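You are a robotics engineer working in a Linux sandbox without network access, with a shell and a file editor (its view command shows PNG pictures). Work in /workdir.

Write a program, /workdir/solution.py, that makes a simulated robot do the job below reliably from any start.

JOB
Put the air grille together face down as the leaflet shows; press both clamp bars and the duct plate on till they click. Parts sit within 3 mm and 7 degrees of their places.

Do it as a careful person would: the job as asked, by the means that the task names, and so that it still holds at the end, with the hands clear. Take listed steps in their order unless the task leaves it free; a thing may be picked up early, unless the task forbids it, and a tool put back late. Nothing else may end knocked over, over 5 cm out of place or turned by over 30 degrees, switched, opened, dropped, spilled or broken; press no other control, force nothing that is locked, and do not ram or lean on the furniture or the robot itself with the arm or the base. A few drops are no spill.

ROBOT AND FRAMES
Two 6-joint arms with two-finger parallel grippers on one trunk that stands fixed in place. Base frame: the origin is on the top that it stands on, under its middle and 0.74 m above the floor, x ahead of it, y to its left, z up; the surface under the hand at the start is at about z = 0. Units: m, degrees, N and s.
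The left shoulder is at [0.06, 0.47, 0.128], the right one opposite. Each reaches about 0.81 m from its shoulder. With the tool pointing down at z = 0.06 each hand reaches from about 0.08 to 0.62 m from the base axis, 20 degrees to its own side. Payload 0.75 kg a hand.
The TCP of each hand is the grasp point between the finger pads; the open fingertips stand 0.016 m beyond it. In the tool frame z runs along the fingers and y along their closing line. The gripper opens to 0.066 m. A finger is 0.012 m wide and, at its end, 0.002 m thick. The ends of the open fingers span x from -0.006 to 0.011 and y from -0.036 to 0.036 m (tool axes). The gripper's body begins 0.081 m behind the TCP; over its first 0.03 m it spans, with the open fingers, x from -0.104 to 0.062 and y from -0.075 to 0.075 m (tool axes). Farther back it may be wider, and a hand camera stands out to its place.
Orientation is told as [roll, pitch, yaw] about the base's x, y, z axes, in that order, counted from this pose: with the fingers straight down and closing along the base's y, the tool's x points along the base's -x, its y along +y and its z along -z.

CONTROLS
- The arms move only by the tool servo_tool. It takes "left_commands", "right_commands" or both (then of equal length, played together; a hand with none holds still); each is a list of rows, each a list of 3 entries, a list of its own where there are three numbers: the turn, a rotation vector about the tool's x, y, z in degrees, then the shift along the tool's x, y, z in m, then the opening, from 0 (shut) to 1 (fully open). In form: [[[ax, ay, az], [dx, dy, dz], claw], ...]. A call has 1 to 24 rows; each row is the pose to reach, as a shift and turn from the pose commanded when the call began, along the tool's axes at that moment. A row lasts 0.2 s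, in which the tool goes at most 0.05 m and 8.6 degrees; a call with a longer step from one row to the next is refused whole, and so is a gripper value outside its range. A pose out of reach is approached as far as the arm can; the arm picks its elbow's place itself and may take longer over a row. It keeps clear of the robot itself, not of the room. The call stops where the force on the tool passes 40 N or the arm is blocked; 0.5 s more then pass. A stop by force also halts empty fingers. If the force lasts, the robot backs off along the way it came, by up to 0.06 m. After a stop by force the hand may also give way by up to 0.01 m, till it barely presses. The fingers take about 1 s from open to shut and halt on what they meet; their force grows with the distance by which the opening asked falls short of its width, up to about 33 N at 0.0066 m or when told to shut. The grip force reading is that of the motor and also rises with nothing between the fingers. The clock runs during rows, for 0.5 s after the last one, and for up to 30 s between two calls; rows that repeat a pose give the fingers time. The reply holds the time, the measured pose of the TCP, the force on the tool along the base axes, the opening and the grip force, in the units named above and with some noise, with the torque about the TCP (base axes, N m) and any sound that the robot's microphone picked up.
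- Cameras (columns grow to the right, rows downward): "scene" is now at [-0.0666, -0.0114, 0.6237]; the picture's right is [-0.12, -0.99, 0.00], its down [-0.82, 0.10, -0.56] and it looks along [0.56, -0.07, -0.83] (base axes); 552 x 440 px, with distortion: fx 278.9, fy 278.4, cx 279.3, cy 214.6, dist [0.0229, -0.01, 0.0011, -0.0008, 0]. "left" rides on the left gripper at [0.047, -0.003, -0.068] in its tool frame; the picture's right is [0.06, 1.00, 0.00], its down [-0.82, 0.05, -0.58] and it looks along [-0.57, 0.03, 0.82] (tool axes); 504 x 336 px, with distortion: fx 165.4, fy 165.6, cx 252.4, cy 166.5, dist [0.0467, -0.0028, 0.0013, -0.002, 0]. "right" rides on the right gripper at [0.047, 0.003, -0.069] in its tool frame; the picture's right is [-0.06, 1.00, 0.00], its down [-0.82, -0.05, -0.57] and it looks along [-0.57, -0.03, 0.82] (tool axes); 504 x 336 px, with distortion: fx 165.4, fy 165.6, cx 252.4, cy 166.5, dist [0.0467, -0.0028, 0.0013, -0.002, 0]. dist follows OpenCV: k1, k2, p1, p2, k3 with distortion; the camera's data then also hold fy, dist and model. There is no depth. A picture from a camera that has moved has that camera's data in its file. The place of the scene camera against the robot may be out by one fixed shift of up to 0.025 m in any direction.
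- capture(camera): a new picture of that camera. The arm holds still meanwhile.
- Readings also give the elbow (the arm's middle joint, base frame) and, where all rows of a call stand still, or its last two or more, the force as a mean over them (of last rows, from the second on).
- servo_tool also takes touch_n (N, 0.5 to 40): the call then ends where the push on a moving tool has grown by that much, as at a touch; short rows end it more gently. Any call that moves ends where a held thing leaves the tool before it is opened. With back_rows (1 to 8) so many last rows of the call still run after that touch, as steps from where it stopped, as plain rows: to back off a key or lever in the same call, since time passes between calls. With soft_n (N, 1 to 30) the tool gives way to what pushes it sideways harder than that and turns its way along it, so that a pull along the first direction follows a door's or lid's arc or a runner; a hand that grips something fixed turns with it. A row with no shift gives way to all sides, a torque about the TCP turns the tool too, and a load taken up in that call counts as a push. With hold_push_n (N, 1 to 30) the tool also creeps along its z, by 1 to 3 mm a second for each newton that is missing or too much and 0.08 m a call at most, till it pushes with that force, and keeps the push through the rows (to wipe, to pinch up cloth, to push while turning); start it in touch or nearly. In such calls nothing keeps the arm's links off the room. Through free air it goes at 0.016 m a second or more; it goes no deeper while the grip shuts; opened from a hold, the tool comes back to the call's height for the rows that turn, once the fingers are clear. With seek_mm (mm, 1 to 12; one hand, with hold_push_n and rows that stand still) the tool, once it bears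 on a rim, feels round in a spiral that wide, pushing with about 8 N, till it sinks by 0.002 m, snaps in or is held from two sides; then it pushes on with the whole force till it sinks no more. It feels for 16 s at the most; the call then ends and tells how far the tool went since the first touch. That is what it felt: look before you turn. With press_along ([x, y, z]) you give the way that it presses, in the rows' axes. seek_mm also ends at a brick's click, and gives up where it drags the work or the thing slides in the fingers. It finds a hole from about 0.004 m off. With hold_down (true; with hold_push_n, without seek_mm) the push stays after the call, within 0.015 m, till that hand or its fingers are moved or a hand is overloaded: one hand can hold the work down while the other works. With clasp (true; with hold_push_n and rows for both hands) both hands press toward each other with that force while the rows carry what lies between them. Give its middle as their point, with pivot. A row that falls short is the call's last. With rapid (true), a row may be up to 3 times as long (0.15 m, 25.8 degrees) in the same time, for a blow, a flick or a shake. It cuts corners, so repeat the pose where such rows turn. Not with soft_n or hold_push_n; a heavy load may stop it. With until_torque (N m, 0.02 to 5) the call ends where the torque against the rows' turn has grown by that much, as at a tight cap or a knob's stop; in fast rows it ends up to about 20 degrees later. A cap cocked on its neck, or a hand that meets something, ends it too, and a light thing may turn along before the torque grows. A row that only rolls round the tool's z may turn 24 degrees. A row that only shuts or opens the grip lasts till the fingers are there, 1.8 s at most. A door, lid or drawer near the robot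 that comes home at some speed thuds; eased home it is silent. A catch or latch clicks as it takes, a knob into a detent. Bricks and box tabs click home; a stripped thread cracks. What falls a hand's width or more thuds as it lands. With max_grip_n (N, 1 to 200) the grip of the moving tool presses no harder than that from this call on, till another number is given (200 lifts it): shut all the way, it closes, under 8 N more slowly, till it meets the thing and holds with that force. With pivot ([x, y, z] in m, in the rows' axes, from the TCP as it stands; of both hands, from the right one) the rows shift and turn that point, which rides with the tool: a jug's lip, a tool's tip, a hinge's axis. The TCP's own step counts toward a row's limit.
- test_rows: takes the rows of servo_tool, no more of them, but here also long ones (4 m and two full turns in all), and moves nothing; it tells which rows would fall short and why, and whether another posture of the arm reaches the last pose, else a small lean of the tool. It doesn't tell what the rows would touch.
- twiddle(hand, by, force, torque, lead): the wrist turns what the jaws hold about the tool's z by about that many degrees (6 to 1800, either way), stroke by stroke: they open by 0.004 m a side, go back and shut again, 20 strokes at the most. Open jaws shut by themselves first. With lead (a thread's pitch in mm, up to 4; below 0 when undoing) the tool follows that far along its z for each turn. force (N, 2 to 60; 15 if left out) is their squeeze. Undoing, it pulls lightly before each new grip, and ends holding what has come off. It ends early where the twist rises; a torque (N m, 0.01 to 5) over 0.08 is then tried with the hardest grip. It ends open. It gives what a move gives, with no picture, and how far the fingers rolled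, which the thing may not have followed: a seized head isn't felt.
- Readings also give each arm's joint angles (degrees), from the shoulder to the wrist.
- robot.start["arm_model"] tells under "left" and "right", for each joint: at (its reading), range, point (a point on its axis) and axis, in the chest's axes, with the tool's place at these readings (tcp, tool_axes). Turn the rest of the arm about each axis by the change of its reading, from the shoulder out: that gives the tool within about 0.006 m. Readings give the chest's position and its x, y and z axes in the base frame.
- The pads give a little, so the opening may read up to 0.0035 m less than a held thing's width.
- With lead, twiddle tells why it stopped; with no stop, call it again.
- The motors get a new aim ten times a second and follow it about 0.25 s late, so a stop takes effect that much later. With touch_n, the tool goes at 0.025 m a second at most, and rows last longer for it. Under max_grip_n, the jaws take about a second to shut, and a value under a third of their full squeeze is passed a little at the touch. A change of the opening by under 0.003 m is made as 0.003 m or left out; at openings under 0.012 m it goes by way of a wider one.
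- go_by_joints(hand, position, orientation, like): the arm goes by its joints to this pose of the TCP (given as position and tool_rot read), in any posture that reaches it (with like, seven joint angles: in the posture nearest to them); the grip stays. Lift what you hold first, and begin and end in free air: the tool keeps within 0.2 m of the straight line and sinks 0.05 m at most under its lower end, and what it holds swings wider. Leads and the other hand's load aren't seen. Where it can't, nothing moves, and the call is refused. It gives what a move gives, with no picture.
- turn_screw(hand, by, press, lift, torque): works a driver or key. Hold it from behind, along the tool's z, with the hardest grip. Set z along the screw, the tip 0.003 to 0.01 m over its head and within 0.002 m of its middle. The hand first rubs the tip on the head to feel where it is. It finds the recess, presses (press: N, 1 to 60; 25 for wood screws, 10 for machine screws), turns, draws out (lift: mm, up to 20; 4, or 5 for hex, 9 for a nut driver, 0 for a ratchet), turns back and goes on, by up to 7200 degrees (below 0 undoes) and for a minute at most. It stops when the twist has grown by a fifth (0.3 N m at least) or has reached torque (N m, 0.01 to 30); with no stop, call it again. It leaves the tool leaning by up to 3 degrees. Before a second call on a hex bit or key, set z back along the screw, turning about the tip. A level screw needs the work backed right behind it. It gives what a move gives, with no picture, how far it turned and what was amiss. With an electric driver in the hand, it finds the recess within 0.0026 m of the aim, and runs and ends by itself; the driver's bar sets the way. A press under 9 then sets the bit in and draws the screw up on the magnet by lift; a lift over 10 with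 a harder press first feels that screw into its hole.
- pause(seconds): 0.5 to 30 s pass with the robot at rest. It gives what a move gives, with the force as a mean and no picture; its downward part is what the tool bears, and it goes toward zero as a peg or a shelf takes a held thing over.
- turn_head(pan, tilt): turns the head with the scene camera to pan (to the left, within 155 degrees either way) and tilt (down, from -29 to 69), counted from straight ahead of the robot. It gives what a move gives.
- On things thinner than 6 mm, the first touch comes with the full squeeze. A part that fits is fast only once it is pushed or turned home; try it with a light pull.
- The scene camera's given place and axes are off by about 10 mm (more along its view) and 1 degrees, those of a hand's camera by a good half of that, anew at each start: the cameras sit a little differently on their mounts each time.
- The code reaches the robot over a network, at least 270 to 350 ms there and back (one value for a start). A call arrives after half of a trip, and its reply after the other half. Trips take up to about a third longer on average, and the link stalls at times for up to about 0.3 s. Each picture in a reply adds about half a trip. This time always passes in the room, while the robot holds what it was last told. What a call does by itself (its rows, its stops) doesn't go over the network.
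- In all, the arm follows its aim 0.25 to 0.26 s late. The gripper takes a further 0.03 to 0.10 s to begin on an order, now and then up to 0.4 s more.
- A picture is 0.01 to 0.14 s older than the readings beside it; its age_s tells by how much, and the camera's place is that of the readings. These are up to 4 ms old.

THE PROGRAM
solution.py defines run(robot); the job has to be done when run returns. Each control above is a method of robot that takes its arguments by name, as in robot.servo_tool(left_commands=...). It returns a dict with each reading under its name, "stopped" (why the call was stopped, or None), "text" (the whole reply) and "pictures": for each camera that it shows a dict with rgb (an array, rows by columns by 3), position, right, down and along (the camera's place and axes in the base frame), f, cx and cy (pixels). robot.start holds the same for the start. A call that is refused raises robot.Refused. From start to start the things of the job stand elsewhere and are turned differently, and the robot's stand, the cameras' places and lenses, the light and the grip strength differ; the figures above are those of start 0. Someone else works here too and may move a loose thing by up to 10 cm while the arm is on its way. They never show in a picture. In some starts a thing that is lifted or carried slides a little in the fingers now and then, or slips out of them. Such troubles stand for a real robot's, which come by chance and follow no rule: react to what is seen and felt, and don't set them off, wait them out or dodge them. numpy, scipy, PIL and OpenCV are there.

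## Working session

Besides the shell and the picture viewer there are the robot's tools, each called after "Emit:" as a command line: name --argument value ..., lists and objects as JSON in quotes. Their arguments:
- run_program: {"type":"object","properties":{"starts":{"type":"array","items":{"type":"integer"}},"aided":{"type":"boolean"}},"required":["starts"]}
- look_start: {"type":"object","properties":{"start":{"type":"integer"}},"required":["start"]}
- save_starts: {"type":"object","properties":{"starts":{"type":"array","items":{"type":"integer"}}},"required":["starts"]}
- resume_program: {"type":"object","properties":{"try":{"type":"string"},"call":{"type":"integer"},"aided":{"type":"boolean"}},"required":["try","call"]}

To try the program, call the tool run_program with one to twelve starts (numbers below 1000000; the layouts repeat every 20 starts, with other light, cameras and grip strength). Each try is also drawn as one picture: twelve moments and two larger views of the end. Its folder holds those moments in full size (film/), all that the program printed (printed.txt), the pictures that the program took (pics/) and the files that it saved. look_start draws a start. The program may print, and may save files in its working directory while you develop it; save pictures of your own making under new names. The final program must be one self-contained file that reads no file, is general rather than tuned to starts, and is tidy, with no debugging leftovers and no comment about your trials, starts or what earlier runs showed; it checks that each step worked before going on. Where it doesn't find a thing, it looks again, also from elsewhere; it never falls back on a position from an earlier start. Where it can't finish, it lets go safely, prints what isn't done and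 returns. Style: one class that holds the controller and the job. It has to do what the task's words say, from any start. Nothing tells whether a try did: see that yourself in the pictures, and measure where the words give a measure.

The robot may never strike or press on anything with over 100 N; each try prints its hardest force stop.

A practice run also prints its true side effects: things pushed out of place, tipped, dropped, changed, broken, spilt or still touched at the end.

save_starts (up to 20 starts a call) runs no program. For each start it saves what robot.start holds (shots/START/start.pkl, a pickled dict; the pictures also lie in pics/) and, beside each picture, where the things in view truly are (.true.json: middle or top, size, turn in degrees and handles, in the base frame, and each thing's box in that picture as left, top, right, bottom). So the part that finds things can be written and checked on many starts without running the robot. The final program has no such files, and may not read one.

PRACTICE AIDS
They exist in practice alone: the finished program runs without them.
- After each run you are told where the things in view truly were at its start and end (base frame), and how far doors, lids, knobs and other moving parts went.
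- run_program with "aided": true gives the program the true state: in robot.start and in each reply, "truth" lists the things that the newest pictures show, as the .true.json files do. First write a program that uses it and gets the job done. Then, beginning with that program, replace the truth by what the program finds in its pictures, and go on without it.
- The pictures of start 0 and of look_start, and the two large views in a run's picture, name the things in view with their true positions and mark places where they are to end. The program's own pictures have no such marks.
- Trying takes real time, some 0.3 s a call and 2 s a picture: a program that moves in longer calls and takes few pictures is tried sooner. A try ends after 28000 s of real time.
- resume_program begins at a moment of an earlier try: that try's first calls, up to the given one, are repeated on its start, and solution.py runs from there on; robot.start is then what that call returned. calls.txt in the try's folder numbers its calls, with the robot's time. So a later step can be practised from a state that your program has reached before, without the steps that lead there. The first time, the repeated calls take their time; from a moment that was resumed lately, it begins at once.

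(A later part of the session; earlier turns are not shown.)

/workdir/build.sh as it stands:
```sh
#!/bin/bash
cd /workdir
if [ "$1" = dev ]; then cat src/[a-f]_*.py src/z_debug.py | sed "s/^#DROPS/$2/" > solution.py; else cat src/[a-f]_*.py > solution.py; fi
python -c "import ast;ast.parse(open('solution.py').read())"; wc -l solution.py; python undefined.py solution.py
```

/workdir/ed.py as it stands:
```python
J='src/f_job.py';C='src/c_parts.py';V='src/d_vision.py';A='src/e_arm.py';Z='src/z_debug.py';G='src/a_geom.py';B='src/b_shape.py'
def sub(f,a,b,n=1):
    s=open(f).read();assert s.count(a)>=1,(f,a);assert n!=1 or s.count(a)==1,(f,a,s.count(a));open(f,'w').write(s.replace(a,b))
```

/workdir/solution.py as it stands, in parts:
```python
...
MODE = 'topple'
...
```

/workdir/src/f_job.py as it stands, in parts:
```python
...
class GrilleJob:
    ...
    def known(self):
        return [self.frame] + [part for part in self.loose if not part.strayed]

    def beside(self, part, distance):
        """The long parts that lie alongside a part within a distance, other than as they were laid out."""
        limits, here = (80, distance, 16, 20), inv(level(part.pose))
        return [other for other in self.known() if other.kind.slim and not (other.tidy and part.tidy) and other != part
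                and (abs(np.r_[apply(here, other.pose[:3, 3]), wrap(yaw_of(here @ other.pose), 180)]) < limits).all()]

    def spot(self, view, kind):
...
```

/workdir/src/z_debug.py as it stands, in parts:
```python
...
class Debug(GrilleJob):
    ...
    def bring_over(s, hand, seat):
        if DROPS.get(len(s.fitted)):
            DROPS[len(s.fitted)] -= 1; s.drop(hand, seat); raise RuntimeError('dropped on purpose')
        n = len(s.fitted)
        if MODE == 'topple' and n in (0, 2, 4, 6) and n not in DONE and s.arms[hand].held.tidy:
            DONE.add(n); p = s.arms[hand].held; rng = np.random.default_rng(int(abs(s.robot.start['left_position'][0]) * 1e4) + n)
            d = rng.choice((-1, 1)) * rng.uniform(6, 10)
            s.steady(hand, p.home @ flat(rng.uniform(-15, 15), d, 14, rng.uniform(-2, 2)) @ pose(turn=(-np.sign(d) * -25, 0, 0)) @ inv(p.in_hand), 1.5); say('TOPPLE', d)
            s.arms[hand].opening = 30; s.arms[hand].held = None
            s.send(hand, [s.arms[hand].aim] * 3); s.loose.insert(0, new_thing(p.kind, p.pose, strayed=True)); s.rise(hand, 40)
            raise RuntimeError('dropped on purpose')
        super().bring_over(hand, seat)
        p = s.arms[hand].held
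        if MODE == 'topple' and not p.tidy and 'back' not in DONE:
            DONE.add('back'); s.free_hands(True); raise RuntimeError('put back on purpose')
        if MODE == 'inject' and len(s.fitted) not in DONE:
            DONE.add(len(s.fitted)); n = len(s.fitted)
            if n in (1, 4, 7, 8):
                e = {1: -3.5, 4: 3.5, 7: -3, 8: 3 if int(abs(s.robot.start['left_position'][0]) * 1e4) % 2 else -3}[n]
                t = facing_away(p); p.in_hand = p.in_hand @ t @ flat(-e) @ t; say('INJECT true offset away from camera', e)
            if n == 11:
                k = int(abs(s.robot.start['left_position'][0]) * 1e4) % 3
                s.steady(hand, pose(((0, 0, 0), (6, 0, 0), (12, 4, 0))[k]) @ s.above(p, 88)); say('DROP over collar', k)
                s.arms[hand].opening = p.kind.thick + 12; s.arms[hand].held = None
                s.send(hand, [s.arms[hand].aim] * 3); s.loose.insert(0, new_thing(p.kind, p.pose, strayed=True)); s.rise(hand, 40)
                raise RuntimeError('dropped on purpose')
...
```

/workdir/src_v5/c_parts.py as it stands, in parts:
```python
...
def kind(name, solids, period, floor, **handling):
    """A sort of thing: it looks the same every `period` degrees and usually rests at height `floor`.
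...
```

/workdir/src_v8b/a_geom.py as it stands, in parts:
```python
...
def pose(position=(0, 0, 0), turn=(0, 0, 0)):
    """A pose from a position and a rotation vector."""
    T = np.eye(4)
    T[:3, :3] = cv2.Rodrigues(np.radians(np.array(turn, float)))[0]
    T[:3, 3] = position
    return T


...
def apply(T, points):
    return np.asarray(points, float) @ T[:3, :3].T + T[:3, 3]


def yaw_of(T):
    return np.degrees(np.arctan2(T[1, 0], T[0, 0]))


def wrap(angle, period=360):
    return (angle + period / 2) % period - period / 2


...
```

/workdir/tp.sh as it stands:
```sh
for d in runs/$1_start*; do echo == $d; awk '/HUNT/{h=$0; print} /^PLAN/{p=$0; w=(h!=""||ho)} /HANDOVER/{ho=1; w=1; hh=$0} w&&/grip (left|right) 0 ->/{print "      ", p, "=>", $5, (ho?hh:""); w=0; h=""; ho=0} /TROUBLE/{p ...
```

```bash
cd /workdir; python - <<'EOF'
from ed import *
sub(J,"""        return [other for other in self.known() if other.kind.slim and not (other.tidy and part.tidy) and other != part
                and (abs(np.r_[apply(here, other.pose[:3, 3]), wrap(yaw_of(here @ other.pose), 180)]) < limits).all()]
""","""        return [p for p in self.known() if p.kind.slim and p is not part and not (p.tidy and part.tidy)
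                and (abs(np.r_[apply(here, p.pose[:3, 3]), wrap(yaw_of(here @ p.pose), 180)]) < limits).all()]
""")
sub(Z,"if MODE == 'topple' and not p.tidy and 'back' not in DONE:","if MODE == 'back' and not p.tidy and 'back' not in DONE:")
EOF
./build.sh dev "MODE = 'topple'"
```

```text
1671 solution.py
undefined []
no attr [] unused methods [] unused globals [] long []
```

Emit:
run_program --starts '[400,402,404,405,401]' --aided true

```text
start 400: the program ran to its end; ended at 1159 s after 464 calls; force stops 0; side effects: none; picture: runs/042_start400/film.png
truly, at the start (base frame, m): grille frame middle [0.335, 0.02, 0.022], turned -84.0 degrees; grille slat middle [0.225, 0.27, 0.019], turned -90.0 degrees; grille slat middle [0.253, 0.27, 0.019], turned -90.0 degrees; grille slat middle [0.281, 0.27, 0.019], turned -90.0 degrees; grille slat middle [0.309, 0.27, 0.019], turned -90.0 degrees; grille slat middle [0.337, 0.27, 0.019], turned -90.0 degrees; grille slat middle [0.365, 0.27, 0.019], turned -90.0 degrees; grille slat middle [0.393, 0.27, 0.019], turned -90.0 degrees; filter cassette middle [0.237, -0.291, 0.021], turned 123.0 degrees; draught shutter middle [0.537, 0.302, 0.028], turned -70.0 degrees; clamp bar middle [0.427, 0.27, 0.014], turned 0.0 degrees; clamp bar middle [0.459, 0.27, 0.014], turned 0.0 degrees; duct plate middle [0.485, -0.225, 0.032], turned -90.0 degrees; grille slat board middle [0.38, 0.27, 0.009], turned -90.0 degrees; grille filter board middle [0.39, -0.225, 0.005], turned -90.0 degrees; air grille leaflet middle [0.676, 0.02, 0.133], turned -90.0 degrees
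truly, at the end (base frame, m): grille frame middle [0.335, 0.02, 0.022], turned -84.0 degrees; grille slat middle [0.276, 0.013, 0.014], turned -84.0 degrees; grille slat middle [0.295, 0.015, 0.014], turned -84.0 degrees; grille slat middle [0.336, 0.021, 0.014], turned -84.0 degrees; grille slat middle [0.316, 0.018, 0.014], turned -84.0 degrees; grille slat middle [0.375, 0.025, 0.014], turned -84.0 degrees; grille slat middle [0.356, 0.022, 0.014], turned -84.0 degrees; grille slat middle [0.395, 0.027, 0.014], turned -84.0 degrees; filter cassette middle [0.237, -0.291, 0.021], turned 123.0 degrees; draught shutter middle [0.536, 0.302, 0.028], turned -70.0 degrees; clamp bar middle [0.426, 0.27, 0.014], turned 0.0 degrees; clamp bar middle [0.458, 0.27, 0.014], turned 0.0 degrees; duct plate middle [0.485, -0.225, 0.032], turned -90.0 degrees; grille slat board middle [0.379, 0.27, 0.009], turned -90.0 degrees; grille filter board middle [0.39, -0.225, 0.005], turned -90.0 degrees
stopped in row 5 (left hand): the held thing left the tool; the comman
dropped on purpose
the slat has slipped out
dropped on purpose
the fingers missed the slat
stopped in row 3 (left hand): the held thing left the tool; the comman
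dropped on purpose
the slat did not go in
The grille is assembled.

start 402: the program ran to its end; ended at 1201 s after 427 calls; force stops 0; side effects: none; picture: runs/042_start402/film.png
truly, at the start (base frame, m): grille frame middle [0.29, 0.009, 0.022], turned -78.0 degrees; grille slat middle [0.168, 0.27, 0.019], turned -86.0 degrees; grille slat middle [0.196, 0.272, 0.019], turned -86.0 degrees; grille slat middle [0.224, 0.274, 0.019], turned -86.0 degrees; grille slat middle [0.252, 0.276, 0.019], turned -86.0 degrees; grille slat middle [0.28, 0.277, 0.019], turned -86.0 degrees; grille slat middle [0.308, 0.279, 0.019], turned -86.0 degrees; grille slat middle [0.336, 0.281, 0.019], turned -86.0 degrees; filter cassette middle [0.247, -0.25, 0.021], turned -89.0 degrees; draught shutter middle [0.46, 0.288, 0.028], turned -86.0 degrees; clamp bar middle [0.37, 0.283, 0.014], turned 4.0 degrees; clamp bar middle [0.402, 0.285, 0.014], turned 4.0 degrees; duct plate middle [0.442, -0.247, 0.032], turned -89.0 degrees; grille filter board middle [0.347, -0.249, 0.005], turned -89.0 degrees; grille slat board middle [0.323, 0.28, 0.009], turned -86.0 degrees; air grille leaflet middle [0.628, 0.002, 0.133], turned -89.0 degrees
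truly, at the end (base frame, m): grille frame middle [0.292, 0.011, 0.022], turned -78.0 degrees; grille slat middle [0.272, 0.007, 0.014], turned -78.0 degrees; grille slat middle [0.233, -0.003, 0.014], turned -78.0 degrees; grille slat middle [0.253, 0.001, 0.014], turned -77.0 degrees; grille slat middle [0.292, 0.01, 0.014], turned -78.0 degrees; grille slat middle [0.331, 0.019, 0.014], turned -78.0 degrees; grille slat middle [0.311, 0.015, 0.014], turned -78.0 degrees; grille slat middle [0.351, 0.022, 0.014], turned -78.0 degrees; filter cassette middle [0.247, -0.25, 0.021], turned -89.0 degrees; draught shutter middle [0.463, 0.288, 0.028], turned -87.0 degrees; clamp bar middle [0.387, 0.277, 0.015], turned 9.0 degrees; clamp bar middle [0.405, 0.285, 0.014], turned 3.0 degrees; duct plate middle [0.442, -0.247, 0.032], turned -89.0 degrees; grille slat board middle [0.327, 0.281, 0.009], turned -87.0 degrees; grille filter board middle [0.347, -0.249, 0.005], turned -89.0 degrees
dropped on purpose
the fingers missed the slat
stopped in row 5 (left hand): the held thing left the tool; the comman
dropped on purpose
the fingers missed the slat
dropped on purpose
the fingers missed the slat
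the fingers missed the slat
The grille is assembled.

start 404: the program ran to its end; ended at 973 s after 375 calls; force stops 0; side effects: none; picture: runs/042_start404/film.png
truly, at the start (base frame, m): grille frame middle [0.292, -0.018, 0.022], turned -83.0 degrees; grille slat middle [0.166, 0.238, 0.019], turned -89.0 degrees; grille slat middle [0.194, 0.239, 0.019], turned -89.0 degrees; grille slat middle [0.222, 0.239, 0.019], turned -89.0 degrees; grille slat middle [0.25, 0.239, 0.019], turned -89.0 degrees; grille slat middle [0.278, 0.24, 0.019], turned -89.0 degrees; grille slat middle [0.306, 0.24, 0.019], turned -89.0 degrees; grille slat middle [0.334, 0.24, 0.019], turned -89.0 degrees; filter cassette middle [0.198, -0.26, 0.021], turned -23.0 degrees; draught shutter middle [0.481, 0.264, 0.028], turned -170.0 degrees; clamp bar middle [0.368, 0.241, 0.014], turned 1.0 degrees; clamp bar middle [0.4, 0.241, 0.014], turned 1.0 degrees; duct plate middle [0.435, -0.275, 0.032], turned -90.0 degrees; grille slat board middle [0.321, 0.24, 0.009], turned -89.0 degrees; air grille leaflet middle [0.626, -0.03, 0.133], turned -90.0 degrees; grille filter board middle [0.34, -0.275, 0.005], turned -90.0 degrees
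truly, at the end (base frame, m): grille frame middle [0.293, -0.017, 0.022], turned -84.0 degrees; grille slat middle [0.234, -0.025, 0.014], turned 96.0 degrees; grille slat middle [0.254, -0.022, 0.014], turned -84.0 degrees; grille slat middle [0.293, -0.016, 0.014], turned -84.0 degrees; grille slat middle [0.273, -0.019, 0.014], turned -84.0 degrees; grille slat middle [0.333, -0.013, 0.014], turned -84.0 degrees; grille slat middle [0.313, -0.016, 0.014], turned -84.0 degrees; grille slat middle [0.353, -0.012, 0.014], turned -84.0 degrees; filter cassette middle [0.197, -0.263, 0.021], turned -23.0 degrees; draught shutter middle [0.481, 0.264, 0.028], turned -170.0 degrees; clamp bar middle [0.368, 0.241, 0.014], turned 1.0 degrees; clamp bar middle [0.4, 0.241, 0.014], turned 1.0 degrees; duct plate middle [0.435, -0.275, 0.032], turned -90.0 degrees; grille filter board middle [0.34, -0.275, 0.005], turned -90.0 degrees; grille slat board middle [0.321, 0.24, 0.009], turned -89.0 degrees
dropped on purpose
stopped in row 24 (left hand): the held thing left the tool; the comma
dropped on purpose
dropped on purpose
dropped on purpose
The grille is assembled.

start 405: the program ran to its end; ended at 2633 s after 738 calls; force stops 1, the hardest at 40 N; side effects: none; picture: runs/042_start405/film.png
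truly, at the start (base frame, m): grille frame middle [0.285, -0.029, 0.022], turned -90.0 degrees; grille slat middle [0.171, 0.216, 0.019], turned -89.0 degrees; grille slat middle [0.199, 0.217, 0.019], turned -89.0 degrees; grille slat middle [0.227, 0.217, 0.019], turned -89.0 degrees; grille slat middle [0.255, 0.218, 0.019], turned -89.0 degrees; grille slat middle [0.283, 0.219, 0.019], turned -89.0 degrees; grille slat middle [0.311, 0.22, 0.019], turned -89.0 degrees; grille slat middle [0.339, 0.22, 0.019], turned -89.0 degrees; filter cassette middle [0.24, -0.275, 0.021], turned -90.0 degrees; draught shutter middle [0.469, 0.32, 0.028], turned 67.0 degrees; clamp bar middle [0.372, 0.221, 0.014], turned 1.0 degrees; clamp bar middle [0.404, 0.222, 0.014], turned 1.0 degrees; duct plate middle [0.435, -0.275, 0.032], turned -90.0 degrees; grille slat board middle [0.326, 0.22, 0.009], turned -89.0 degrees; grille filter board middle [0.34, -0.275, 0.005], turned -90.0 degrees; air grille leaflet middle [0.626, -0.03, 0.133], turned -90.0 degrees
truly, at the end (base frame, m): grille frame middle [0.285, -0.029, 0.022], turned -90.0 degrees; grille slat middle [0.245, -0.03, 0.014], turned -90.0 degrees; grille slat middle [0.225, -0.03, 0.014], turned -90.0 degrees; grille slat middle [0.285, -0.03, 0.014], turned -90.0 degrees; grille slat middle [0.265, -0.03, 0.014], turned -90.0 degrees; grille slat middle [0.256, 0.413, 0.002], turned -16.0 degrees; grille slat middle [0.305, -0.03, 0.014], turned -90.0 degrees; grille slat middle [0.325, -0.03, 0.014], turned -90.0 degrees; filter cassette middle [0.238, -0.236, 0.021], turned -90.0 degrees; draught shutter middle [0.469, 0.32, 0.028], turned 67.0 degrees; clamp bar middle [0.372, 0.222, 0.014],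 turned 1.0 degrees; clamp bar middle [0.404, 0.222, 0.014], turned 1.0 degrees; duct plate middle [0.436, -0.275, 0.032], turned -90.0 degrees; grille filter board middle [0.341, -0.276, 0.005], turned -90.0 degrees; grille slat board middle [0.325, 0.22, 0.009], turned -89.0 degrees
dropped on purpose
dropped on purpose
stopped in row 4 (right hand): the held thing left the tool; the comma
dropped on purpose
stopped in row 1 (right hand): the held thing left the tool; the comma
the fingers missed the slat
the fingers missed the slat
the fingers missed the slat
the slat is not where it was
the fingers missed the slat
the slat is not where it was
stopped in row 5 (right hand): the force on the tool passed its limit 
the fingers missed the slat
the fingers missed the slat
the slat is not where it was
Not fitted: slat

start 401: the program ran to its end; ended at 1069 s after 426 calls; force stops 0; side effects: none; picture: runs/042_start401/film.png
truly, at the start (base frame, m): grille frame middle [0.37, 0.02, 0.022], turned 2.0 degrees; grille slat middle [0.219, 0.288, 0.019], turned -95.0 degrees; grille slat middle [0.247, 0.285, 0.019], turned -95.0 degrees; grille slat middle [0.275, 0.283, 0.019], turned -95.0 degrees; grille slat middle [0.303, 0.28, 0.019], turned -95.0 degrees; grille slat middle [0.331, 0.278, 0.019], turned -95.0 degrees; grille slat middle [0.359, 0.276, 0.019], turned -95.0 degrees; grille slat middle [0.387, 0.273, 0.019], turned -95.0 degrees; filter cassette middle [0.25, -0.293, 0.021], turned -179.0 degrees; draught shutter middle [0.523, 0.301, 0.028], turned 2.0 degrees; clamp bar middle [0.42, 0.27, 0.014], turned -5.0 degrees; clamp bar middle [0.468, 0.136, 0.005], turned -95.0 degrees; duct plate middle [0.485, -0.225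, 0.032], turned -90.0 degrees; grille slat board middle [0.374, 0.274, 0.009], turned -95.0 degrees; grille filter board middle [0.39, -0.225, 0.005], turned -90.0 degrees; air grille leaflet middle [0.676, 0.02, 0.133], turned -90.0 degrees
truly, at the end (base frame, m): grille frame middle [0.37, 0.019, 0.022], turned 2.0 degrees; grille slat middle [0.373, -0.04, 0.014], turned -178.0 degrees; grille slat middle [0.371, -0.021, 0.014], turned 3.0 degrees; grille slat middle [0.37, 0.04, 0.014], turned -177.0 degrees; grille slat middle [0.371, -0.001, 0.014], turned 3.0 degrees; grille slat middle [0.37, 0.019, 0.014], turned 3.0 degrees; grille slat middle [0.368, 0.079, 0.014], turned 2.0 degrees; grille slat middle [0.369, 0.059, 0.014], turned 3.0 degrees; filter cassette middle [0.25, -0.293, 0.021], turned -179.0 degrees; draught shutter middle [0.534, 0.299, 0.028], turned 1.0 degrees; clamp bar middle [0.432, 0.268, 0.014], turned -5.0 degrees; clamp bar middle [0.468, 0.136, 0.005], turned -95.0 degrees; duct plate middle [0.485, -0.225, 0.032], turned -90.0 degrees; grille slat board middle [0.386, 0.272, 0.009], turned -95.0 degrees; grille filter board middle [0.39, -0.225, 0.005], turned -90.0 degrees
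dropped on purpose
dropped on purpose
the slat has slipped out
dropped on purpose
the fingers missed the slat
stopped in row 5 (left hand): the held thing left the tool; the comman
The grille is assembled.
```

```bash
cd /workdir && ls && wc -l src/* && cat build.sh && bash tp.sh 042 2>&1 | tail -80
```

```text
bias.py
build.sh
c1.py
c2.py
c3.py
c4.py
c5.py
chk.py
ctx.py
dev.py
e1.pkl
e1.py
e2.pkl
e2.py
e3.py
e4.py
e5.py
ed.py
ev.py
ev2.py
explore_body.py
fl.py
frame_cal.pkl
frame_cal2.pkl
geo.py
h0.pkl
h0.py
h1.pkl
h1.py
h2.py
h3.py
h4.pkl
h4.py
h5.py
hd.py
ho.pkl
ho.py
ho2.py
ho3.pkl
ho3.py
ho4.py
ho5.py
inside.py
j1.py
j2.py
j3.py
j4.py
k0.pkl
k0.py
k1.py
k2.py
k2f.py
kin.py
lay.py
lg.py
lib0.py
m1.py
m2.py
m3.py
m4.py
m5.py
m6.py
m7.py
m8.py
mont.py
p1.py
p2.py
pics
pm.py
runs
seq.py
sh.py
shots
shp.py
slips.py
solution.py
solution_v7_prod.py
src
src_v1
src_v2
src_v3
src_v4
src_v5
src_v6
src_v7
src_v8
src_v8b
start0
t1.pkl
t1.py
t10.py
t11.py
t2.py
t3.py
t4.py
t5.py
t6.py
t7.py
t8.py
t9.py
t_new.py
tp.sh
tr.py
u1.py
u2.py
u3.py
u4.py
undefined.py
v
w1.py
w2.py
w3.py
w4.py
w5.py
w6.py
x_collect.py
x_fine.py
x_press.py
z1.py
zoom.py
   53 src/a_geom.py
   93 src/b_shape.py
  112 src/c_parts.py
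  315 src/d_vision.py
  131 src/e_arm.py
  797 src/f_job.py
  170 src/z_debug.py
 1671 total
#!/bin/bash
cd /workdir
if [ "$1" = dev ]; then cat src/[a-f]_*.py src/z_debug.py | sed "s/^#DROPS/$2/" > solution.py; else cat src/[a-f]_*.py > solution.py; fi
python -c "import ast;ast.parse(open('solution.py').read())"; wc -l solution.py; python undefined.py solution.py
 CHECK slat True
! dropped on purpose
 SLAT [351.2 237.9 19. ] yaw -88 tilt 11 truth [346. 237. 19.] yaw -89.0 tilt 0
 left SLAT 6 lean 10 at [353.1 239.5 10.1 8.6 -8.4 -87.6] => 1.8 
 CHECK slat True
! The grille is assembled.
== runs/042_start405
! dropped on purpose
 FLAT_SLAT [177. 205.1 19. ] yaw -83 tilt 24 truth [176. 209. 20.] yaw -82.0 tilt 62
 left SLAT 0 lean 10 at [200.5 212.7 9.7 0. 0. -89.6] tidy True => 1.8 
 CHECK slat True
 right SLAT 1 lean 20 at [287.9 7.3 131.9 -2.1 -60.9 167.3] => 1.8 HANDOVER 40 est tilt 40
 CHECK slat True
! dropped on purpose
 FLAT_SLAT [217.4 210.4 15.2] yaw -90 tilt 30 truth [215. 214. 16.] yaw -88.0 tilt 57
 left SLAT 2 lean 10 at [256.7 214.1 10.3 0. 0. -89.6] tidy True => 1.8 
 CHECK slat True
! stopped in row 4 (right hand): the held thing left the tool; the commanded pose is now the measured one
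 FLAT_SLAT [209.7 210.8 18.3] yaw -84 tilt 1 truth [208. 215. 19.] yaw -83.0 tilt 90
 left FLAT_SLAT 3 lean 0 at [209.5 211.4 20. 0.1 0.8 -83.8] => 18.8 
 right SLAT 3 lean 20 at [286. 8.5 130.1 -0.5 -68.4 164.9] => 1.8 HANDOVER 135 est tilt 45
 CHECK slat True
! dropped on purpose
 FLAT_SLAT [273.6 214.9 14.9] yaw -90 tilt 30 truth [270. 219. 16.] yaw -88.0 tilt 57
 left SLAT 4 lean 10 at [313.1 215.5 10.1 0. 0. -89.6] tidy True => 1.8 
 CHECK slat True
 left SLAT 5 lean 20 at [283. -15. 127. -3.8 78.3 161.3] => 1.8 HANDOVER 127 est tilt 52
! stopped in row 1 (right hand): the held thing left the tool; the commanded pose is now the measured one
>> HUNT False FLAT_SLAT [288.8 1.1 135.4] yaw 180 tilt 45 truth [285. -30. 14.] yaw -90.0 tilt 180
 left SLAT 5 lean 10 at [341.2 216.9 10.9 0. 0. -89.6] tidy True => 1.8 
 CHECK slat True
>> HUNT False SLAT [203.4 -22. 10. ] yaw -89 tilt 0 truth [225. -30. 14.] yaw -90.0 tilt 0
>> HUNT False SLAT [204.1 -9.8 10. ] yaw 91 tilt 0 truth [225. -30. 14.] yaw -90.0 tilt 0
>> HUNT False SLAT [ 129.6 -264.4 19. ] yaw 91 tilt 0 truth [225. -30. 14.] yaw -90.0 tilt 0
 FLAT_SLAT [ 152.4 -274.3 10.5] yaw 88 tilt 24 truth [225. -30. 14.] yaw -90.0 tilt 0
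 right FLAT_SLAT 6 lean 0 at [ 154.6 -273.1 10.5 -18.8 -19. 86.2] => 12.9 
! the fingers missed the slat
>> HUNT False FLAT_SLAT [ 153.4 -274.4 11.5] yaw 88 tilt 24 truth [225. -30. 14.] yaw -90.0 tilt 0
>> HUNT False SLAT [203.8 -21.6 10. ] yaw -89 tilt 0 truth [225. -30. 14.] yaw -90.0 tilt 0
>> HUNT False SLAT [205.1 -43.9 10. ] yaw 91 tilt 0 truth [225. -30. 14.] yaw -90.0 tilt 0
>> HUNT False SLAT [ 126.1 -240.3 19. ] yaw 90 tilt 0 truth [225. -30. 14.] yaw -90.0 tilt 0
 FLAT_SLAT [ 152.6 -248. 10.1] yaw 88 tilt 22 truth [225. -30. 14.] yaw -90.0 tilt 0
 right FLAT_SLAT 6 lean 0 at [ 153.5 -265.9 11.7 -17.3 -17.7 86.6] => 14.3 
! the fingers missed the slat
>> HUNT False FLAT_SLAT [ 153.9 -266.8 13.5] yaw 88 tilt 22 truth [225. -30. 14.] yaw -90.0 tilt 0
>> HUNT False SLAT [203.1 -21.9 10. ] yaw -89 tilt 0 truth [225. -30. 14.] yaw -90.0 tilt 0
>> HUNT False SLAT [205.1 -43.9 10. ] yaw -89 tilt 0 truth [225. -30. 14.] yaw -90.0 tilt 0
>> HUNT False SLAT [197.1 -23. 19. ] yaw -89 tilt 0 truth [225. -30. 14.] yaw -90.0 tilt 0
 SLAT [ 234. -340.3 9.8] yaw -3 tilt 4 truth [225. -30. 14.] yaw -90.0 tilt 0
>> HUNT False SLAT [ 234. -340.3 9.8] yaw -3 tilt 4 truth [225. -30. 14.] yaw -90.0 tilt 0
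>> HUNT False SLAT [291.3 -33.4 9.4] yaw -92 tilt 0 truth [285. -30. 14.] yaw -90.0 tilt 180
>> HUNT False SLAT [230. 120. 10.] yaw 0 tilt 0 truth [225. -30. 14.] yaw -90.0 tilt 0
 SLAT [ 233.2 -185.5 7. ] yaw -2 tilt 2 truth [225. -30. 14.] yaw -90.0 tilt 0
 SLAT [ 235.6 -189. 5.2] yaw -2 tilt 30 truth [245. -30. 14.] yaw -90.0 tilt 0
 FLAT_SLAT [ 153.6 -248. 10.2] yaw 88 tilt 30 truth [225. -30. 14.] yaw -90.0 tilt 0
 right FLAT_SLAT 6 lean 0 at [ 153.8 -261.3 10.3 -23. -24.3 85.8] => 13.4 
! the fingers missed the slat
 FLAT_SLAT [ 231.1 -183.4 18.1] yaw 177 tilt 36 truth [225. -30. 14.] yaw -90.0 tilt 0
! the slat is not where it was
 SLAT [ 230.1 -178.5 4.6] yaw 180 tilt 5 truth [225. -30. 14.] yaw -90.0 tilt 0
 right SLAT 6 lean 10 at [ 229.6 -177.6 -5.6 1.8 -7.3 178.2] => 6.9 
! the fingers missed the slat
 SLAT [ 231.9 -174.7 4.7] yaw -179 tilt 6 truth [225. -30. 14.] yaw -90.0 tilt 0
! the slat is not where it was
 SLAT [ 231.6 -174.6 5.1] yaw -179 tilt 6 truth [225. -30. 14.] yaw -90.0 tilt 0
! stopped in row 5 (right hand): the force on the tool passed its limit at 40 N (the readings are from after the st
 SLAT [ 232.2 -171.3 4.8] yaw -179 tilt 7 truth [225. -30. 14.] yaw -90.0 tilt 0
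 SLAT [ 232. -171.5 4.5] yaw -180 tilt 5 truth [225. -30. 14.] yaw -90.0 tilt 0
 SLAT [ 231.7 -171.6 5.2] yaw -180 tilt 5 truth [225. -30. 14.] yaw -90.0 tilt 0
>> HUNT False SLAT [203.8 -21.2 10. ] yaw -89 tilt 0 truth [225. -30. 14.] yaw -90.0 tilt 0
>> HUNT False SLAT [204.1 -9.9 10. ] yaw 91 tilt 0 truth [225. -30. 14.] yaw -90.0 tilt 0
 SLAT [ 232.2 -171.6 4.5] yaw 0 tilt 6 truth [225. -30. 14.] yaw -90.0 tilt 0
 right SLAT 6 lean 10 at [ 231.1 -171.3 -4.1 5.5 1.3 -0.2] => 6.8 
! the fingers missed the slat
 SLAT [ 234.3 -169.8 4.8] yaw 0 tilt 6 truth [225. -30. 14.] yaw -90.0 tilt 0
 right SLAT 6 lean 10 at [ 233.3 -170.1 -3.5 5.5 1.6 0.1] => 0.0 
! the fingers missed the slat
 SLAT [ 235.7 -159.7 5.2] yaw -1 tilt 9 truth [245. -30. 14.] yaw -90.0 tilt 0
! the slat is not where it was
! Not fitted: slat
```

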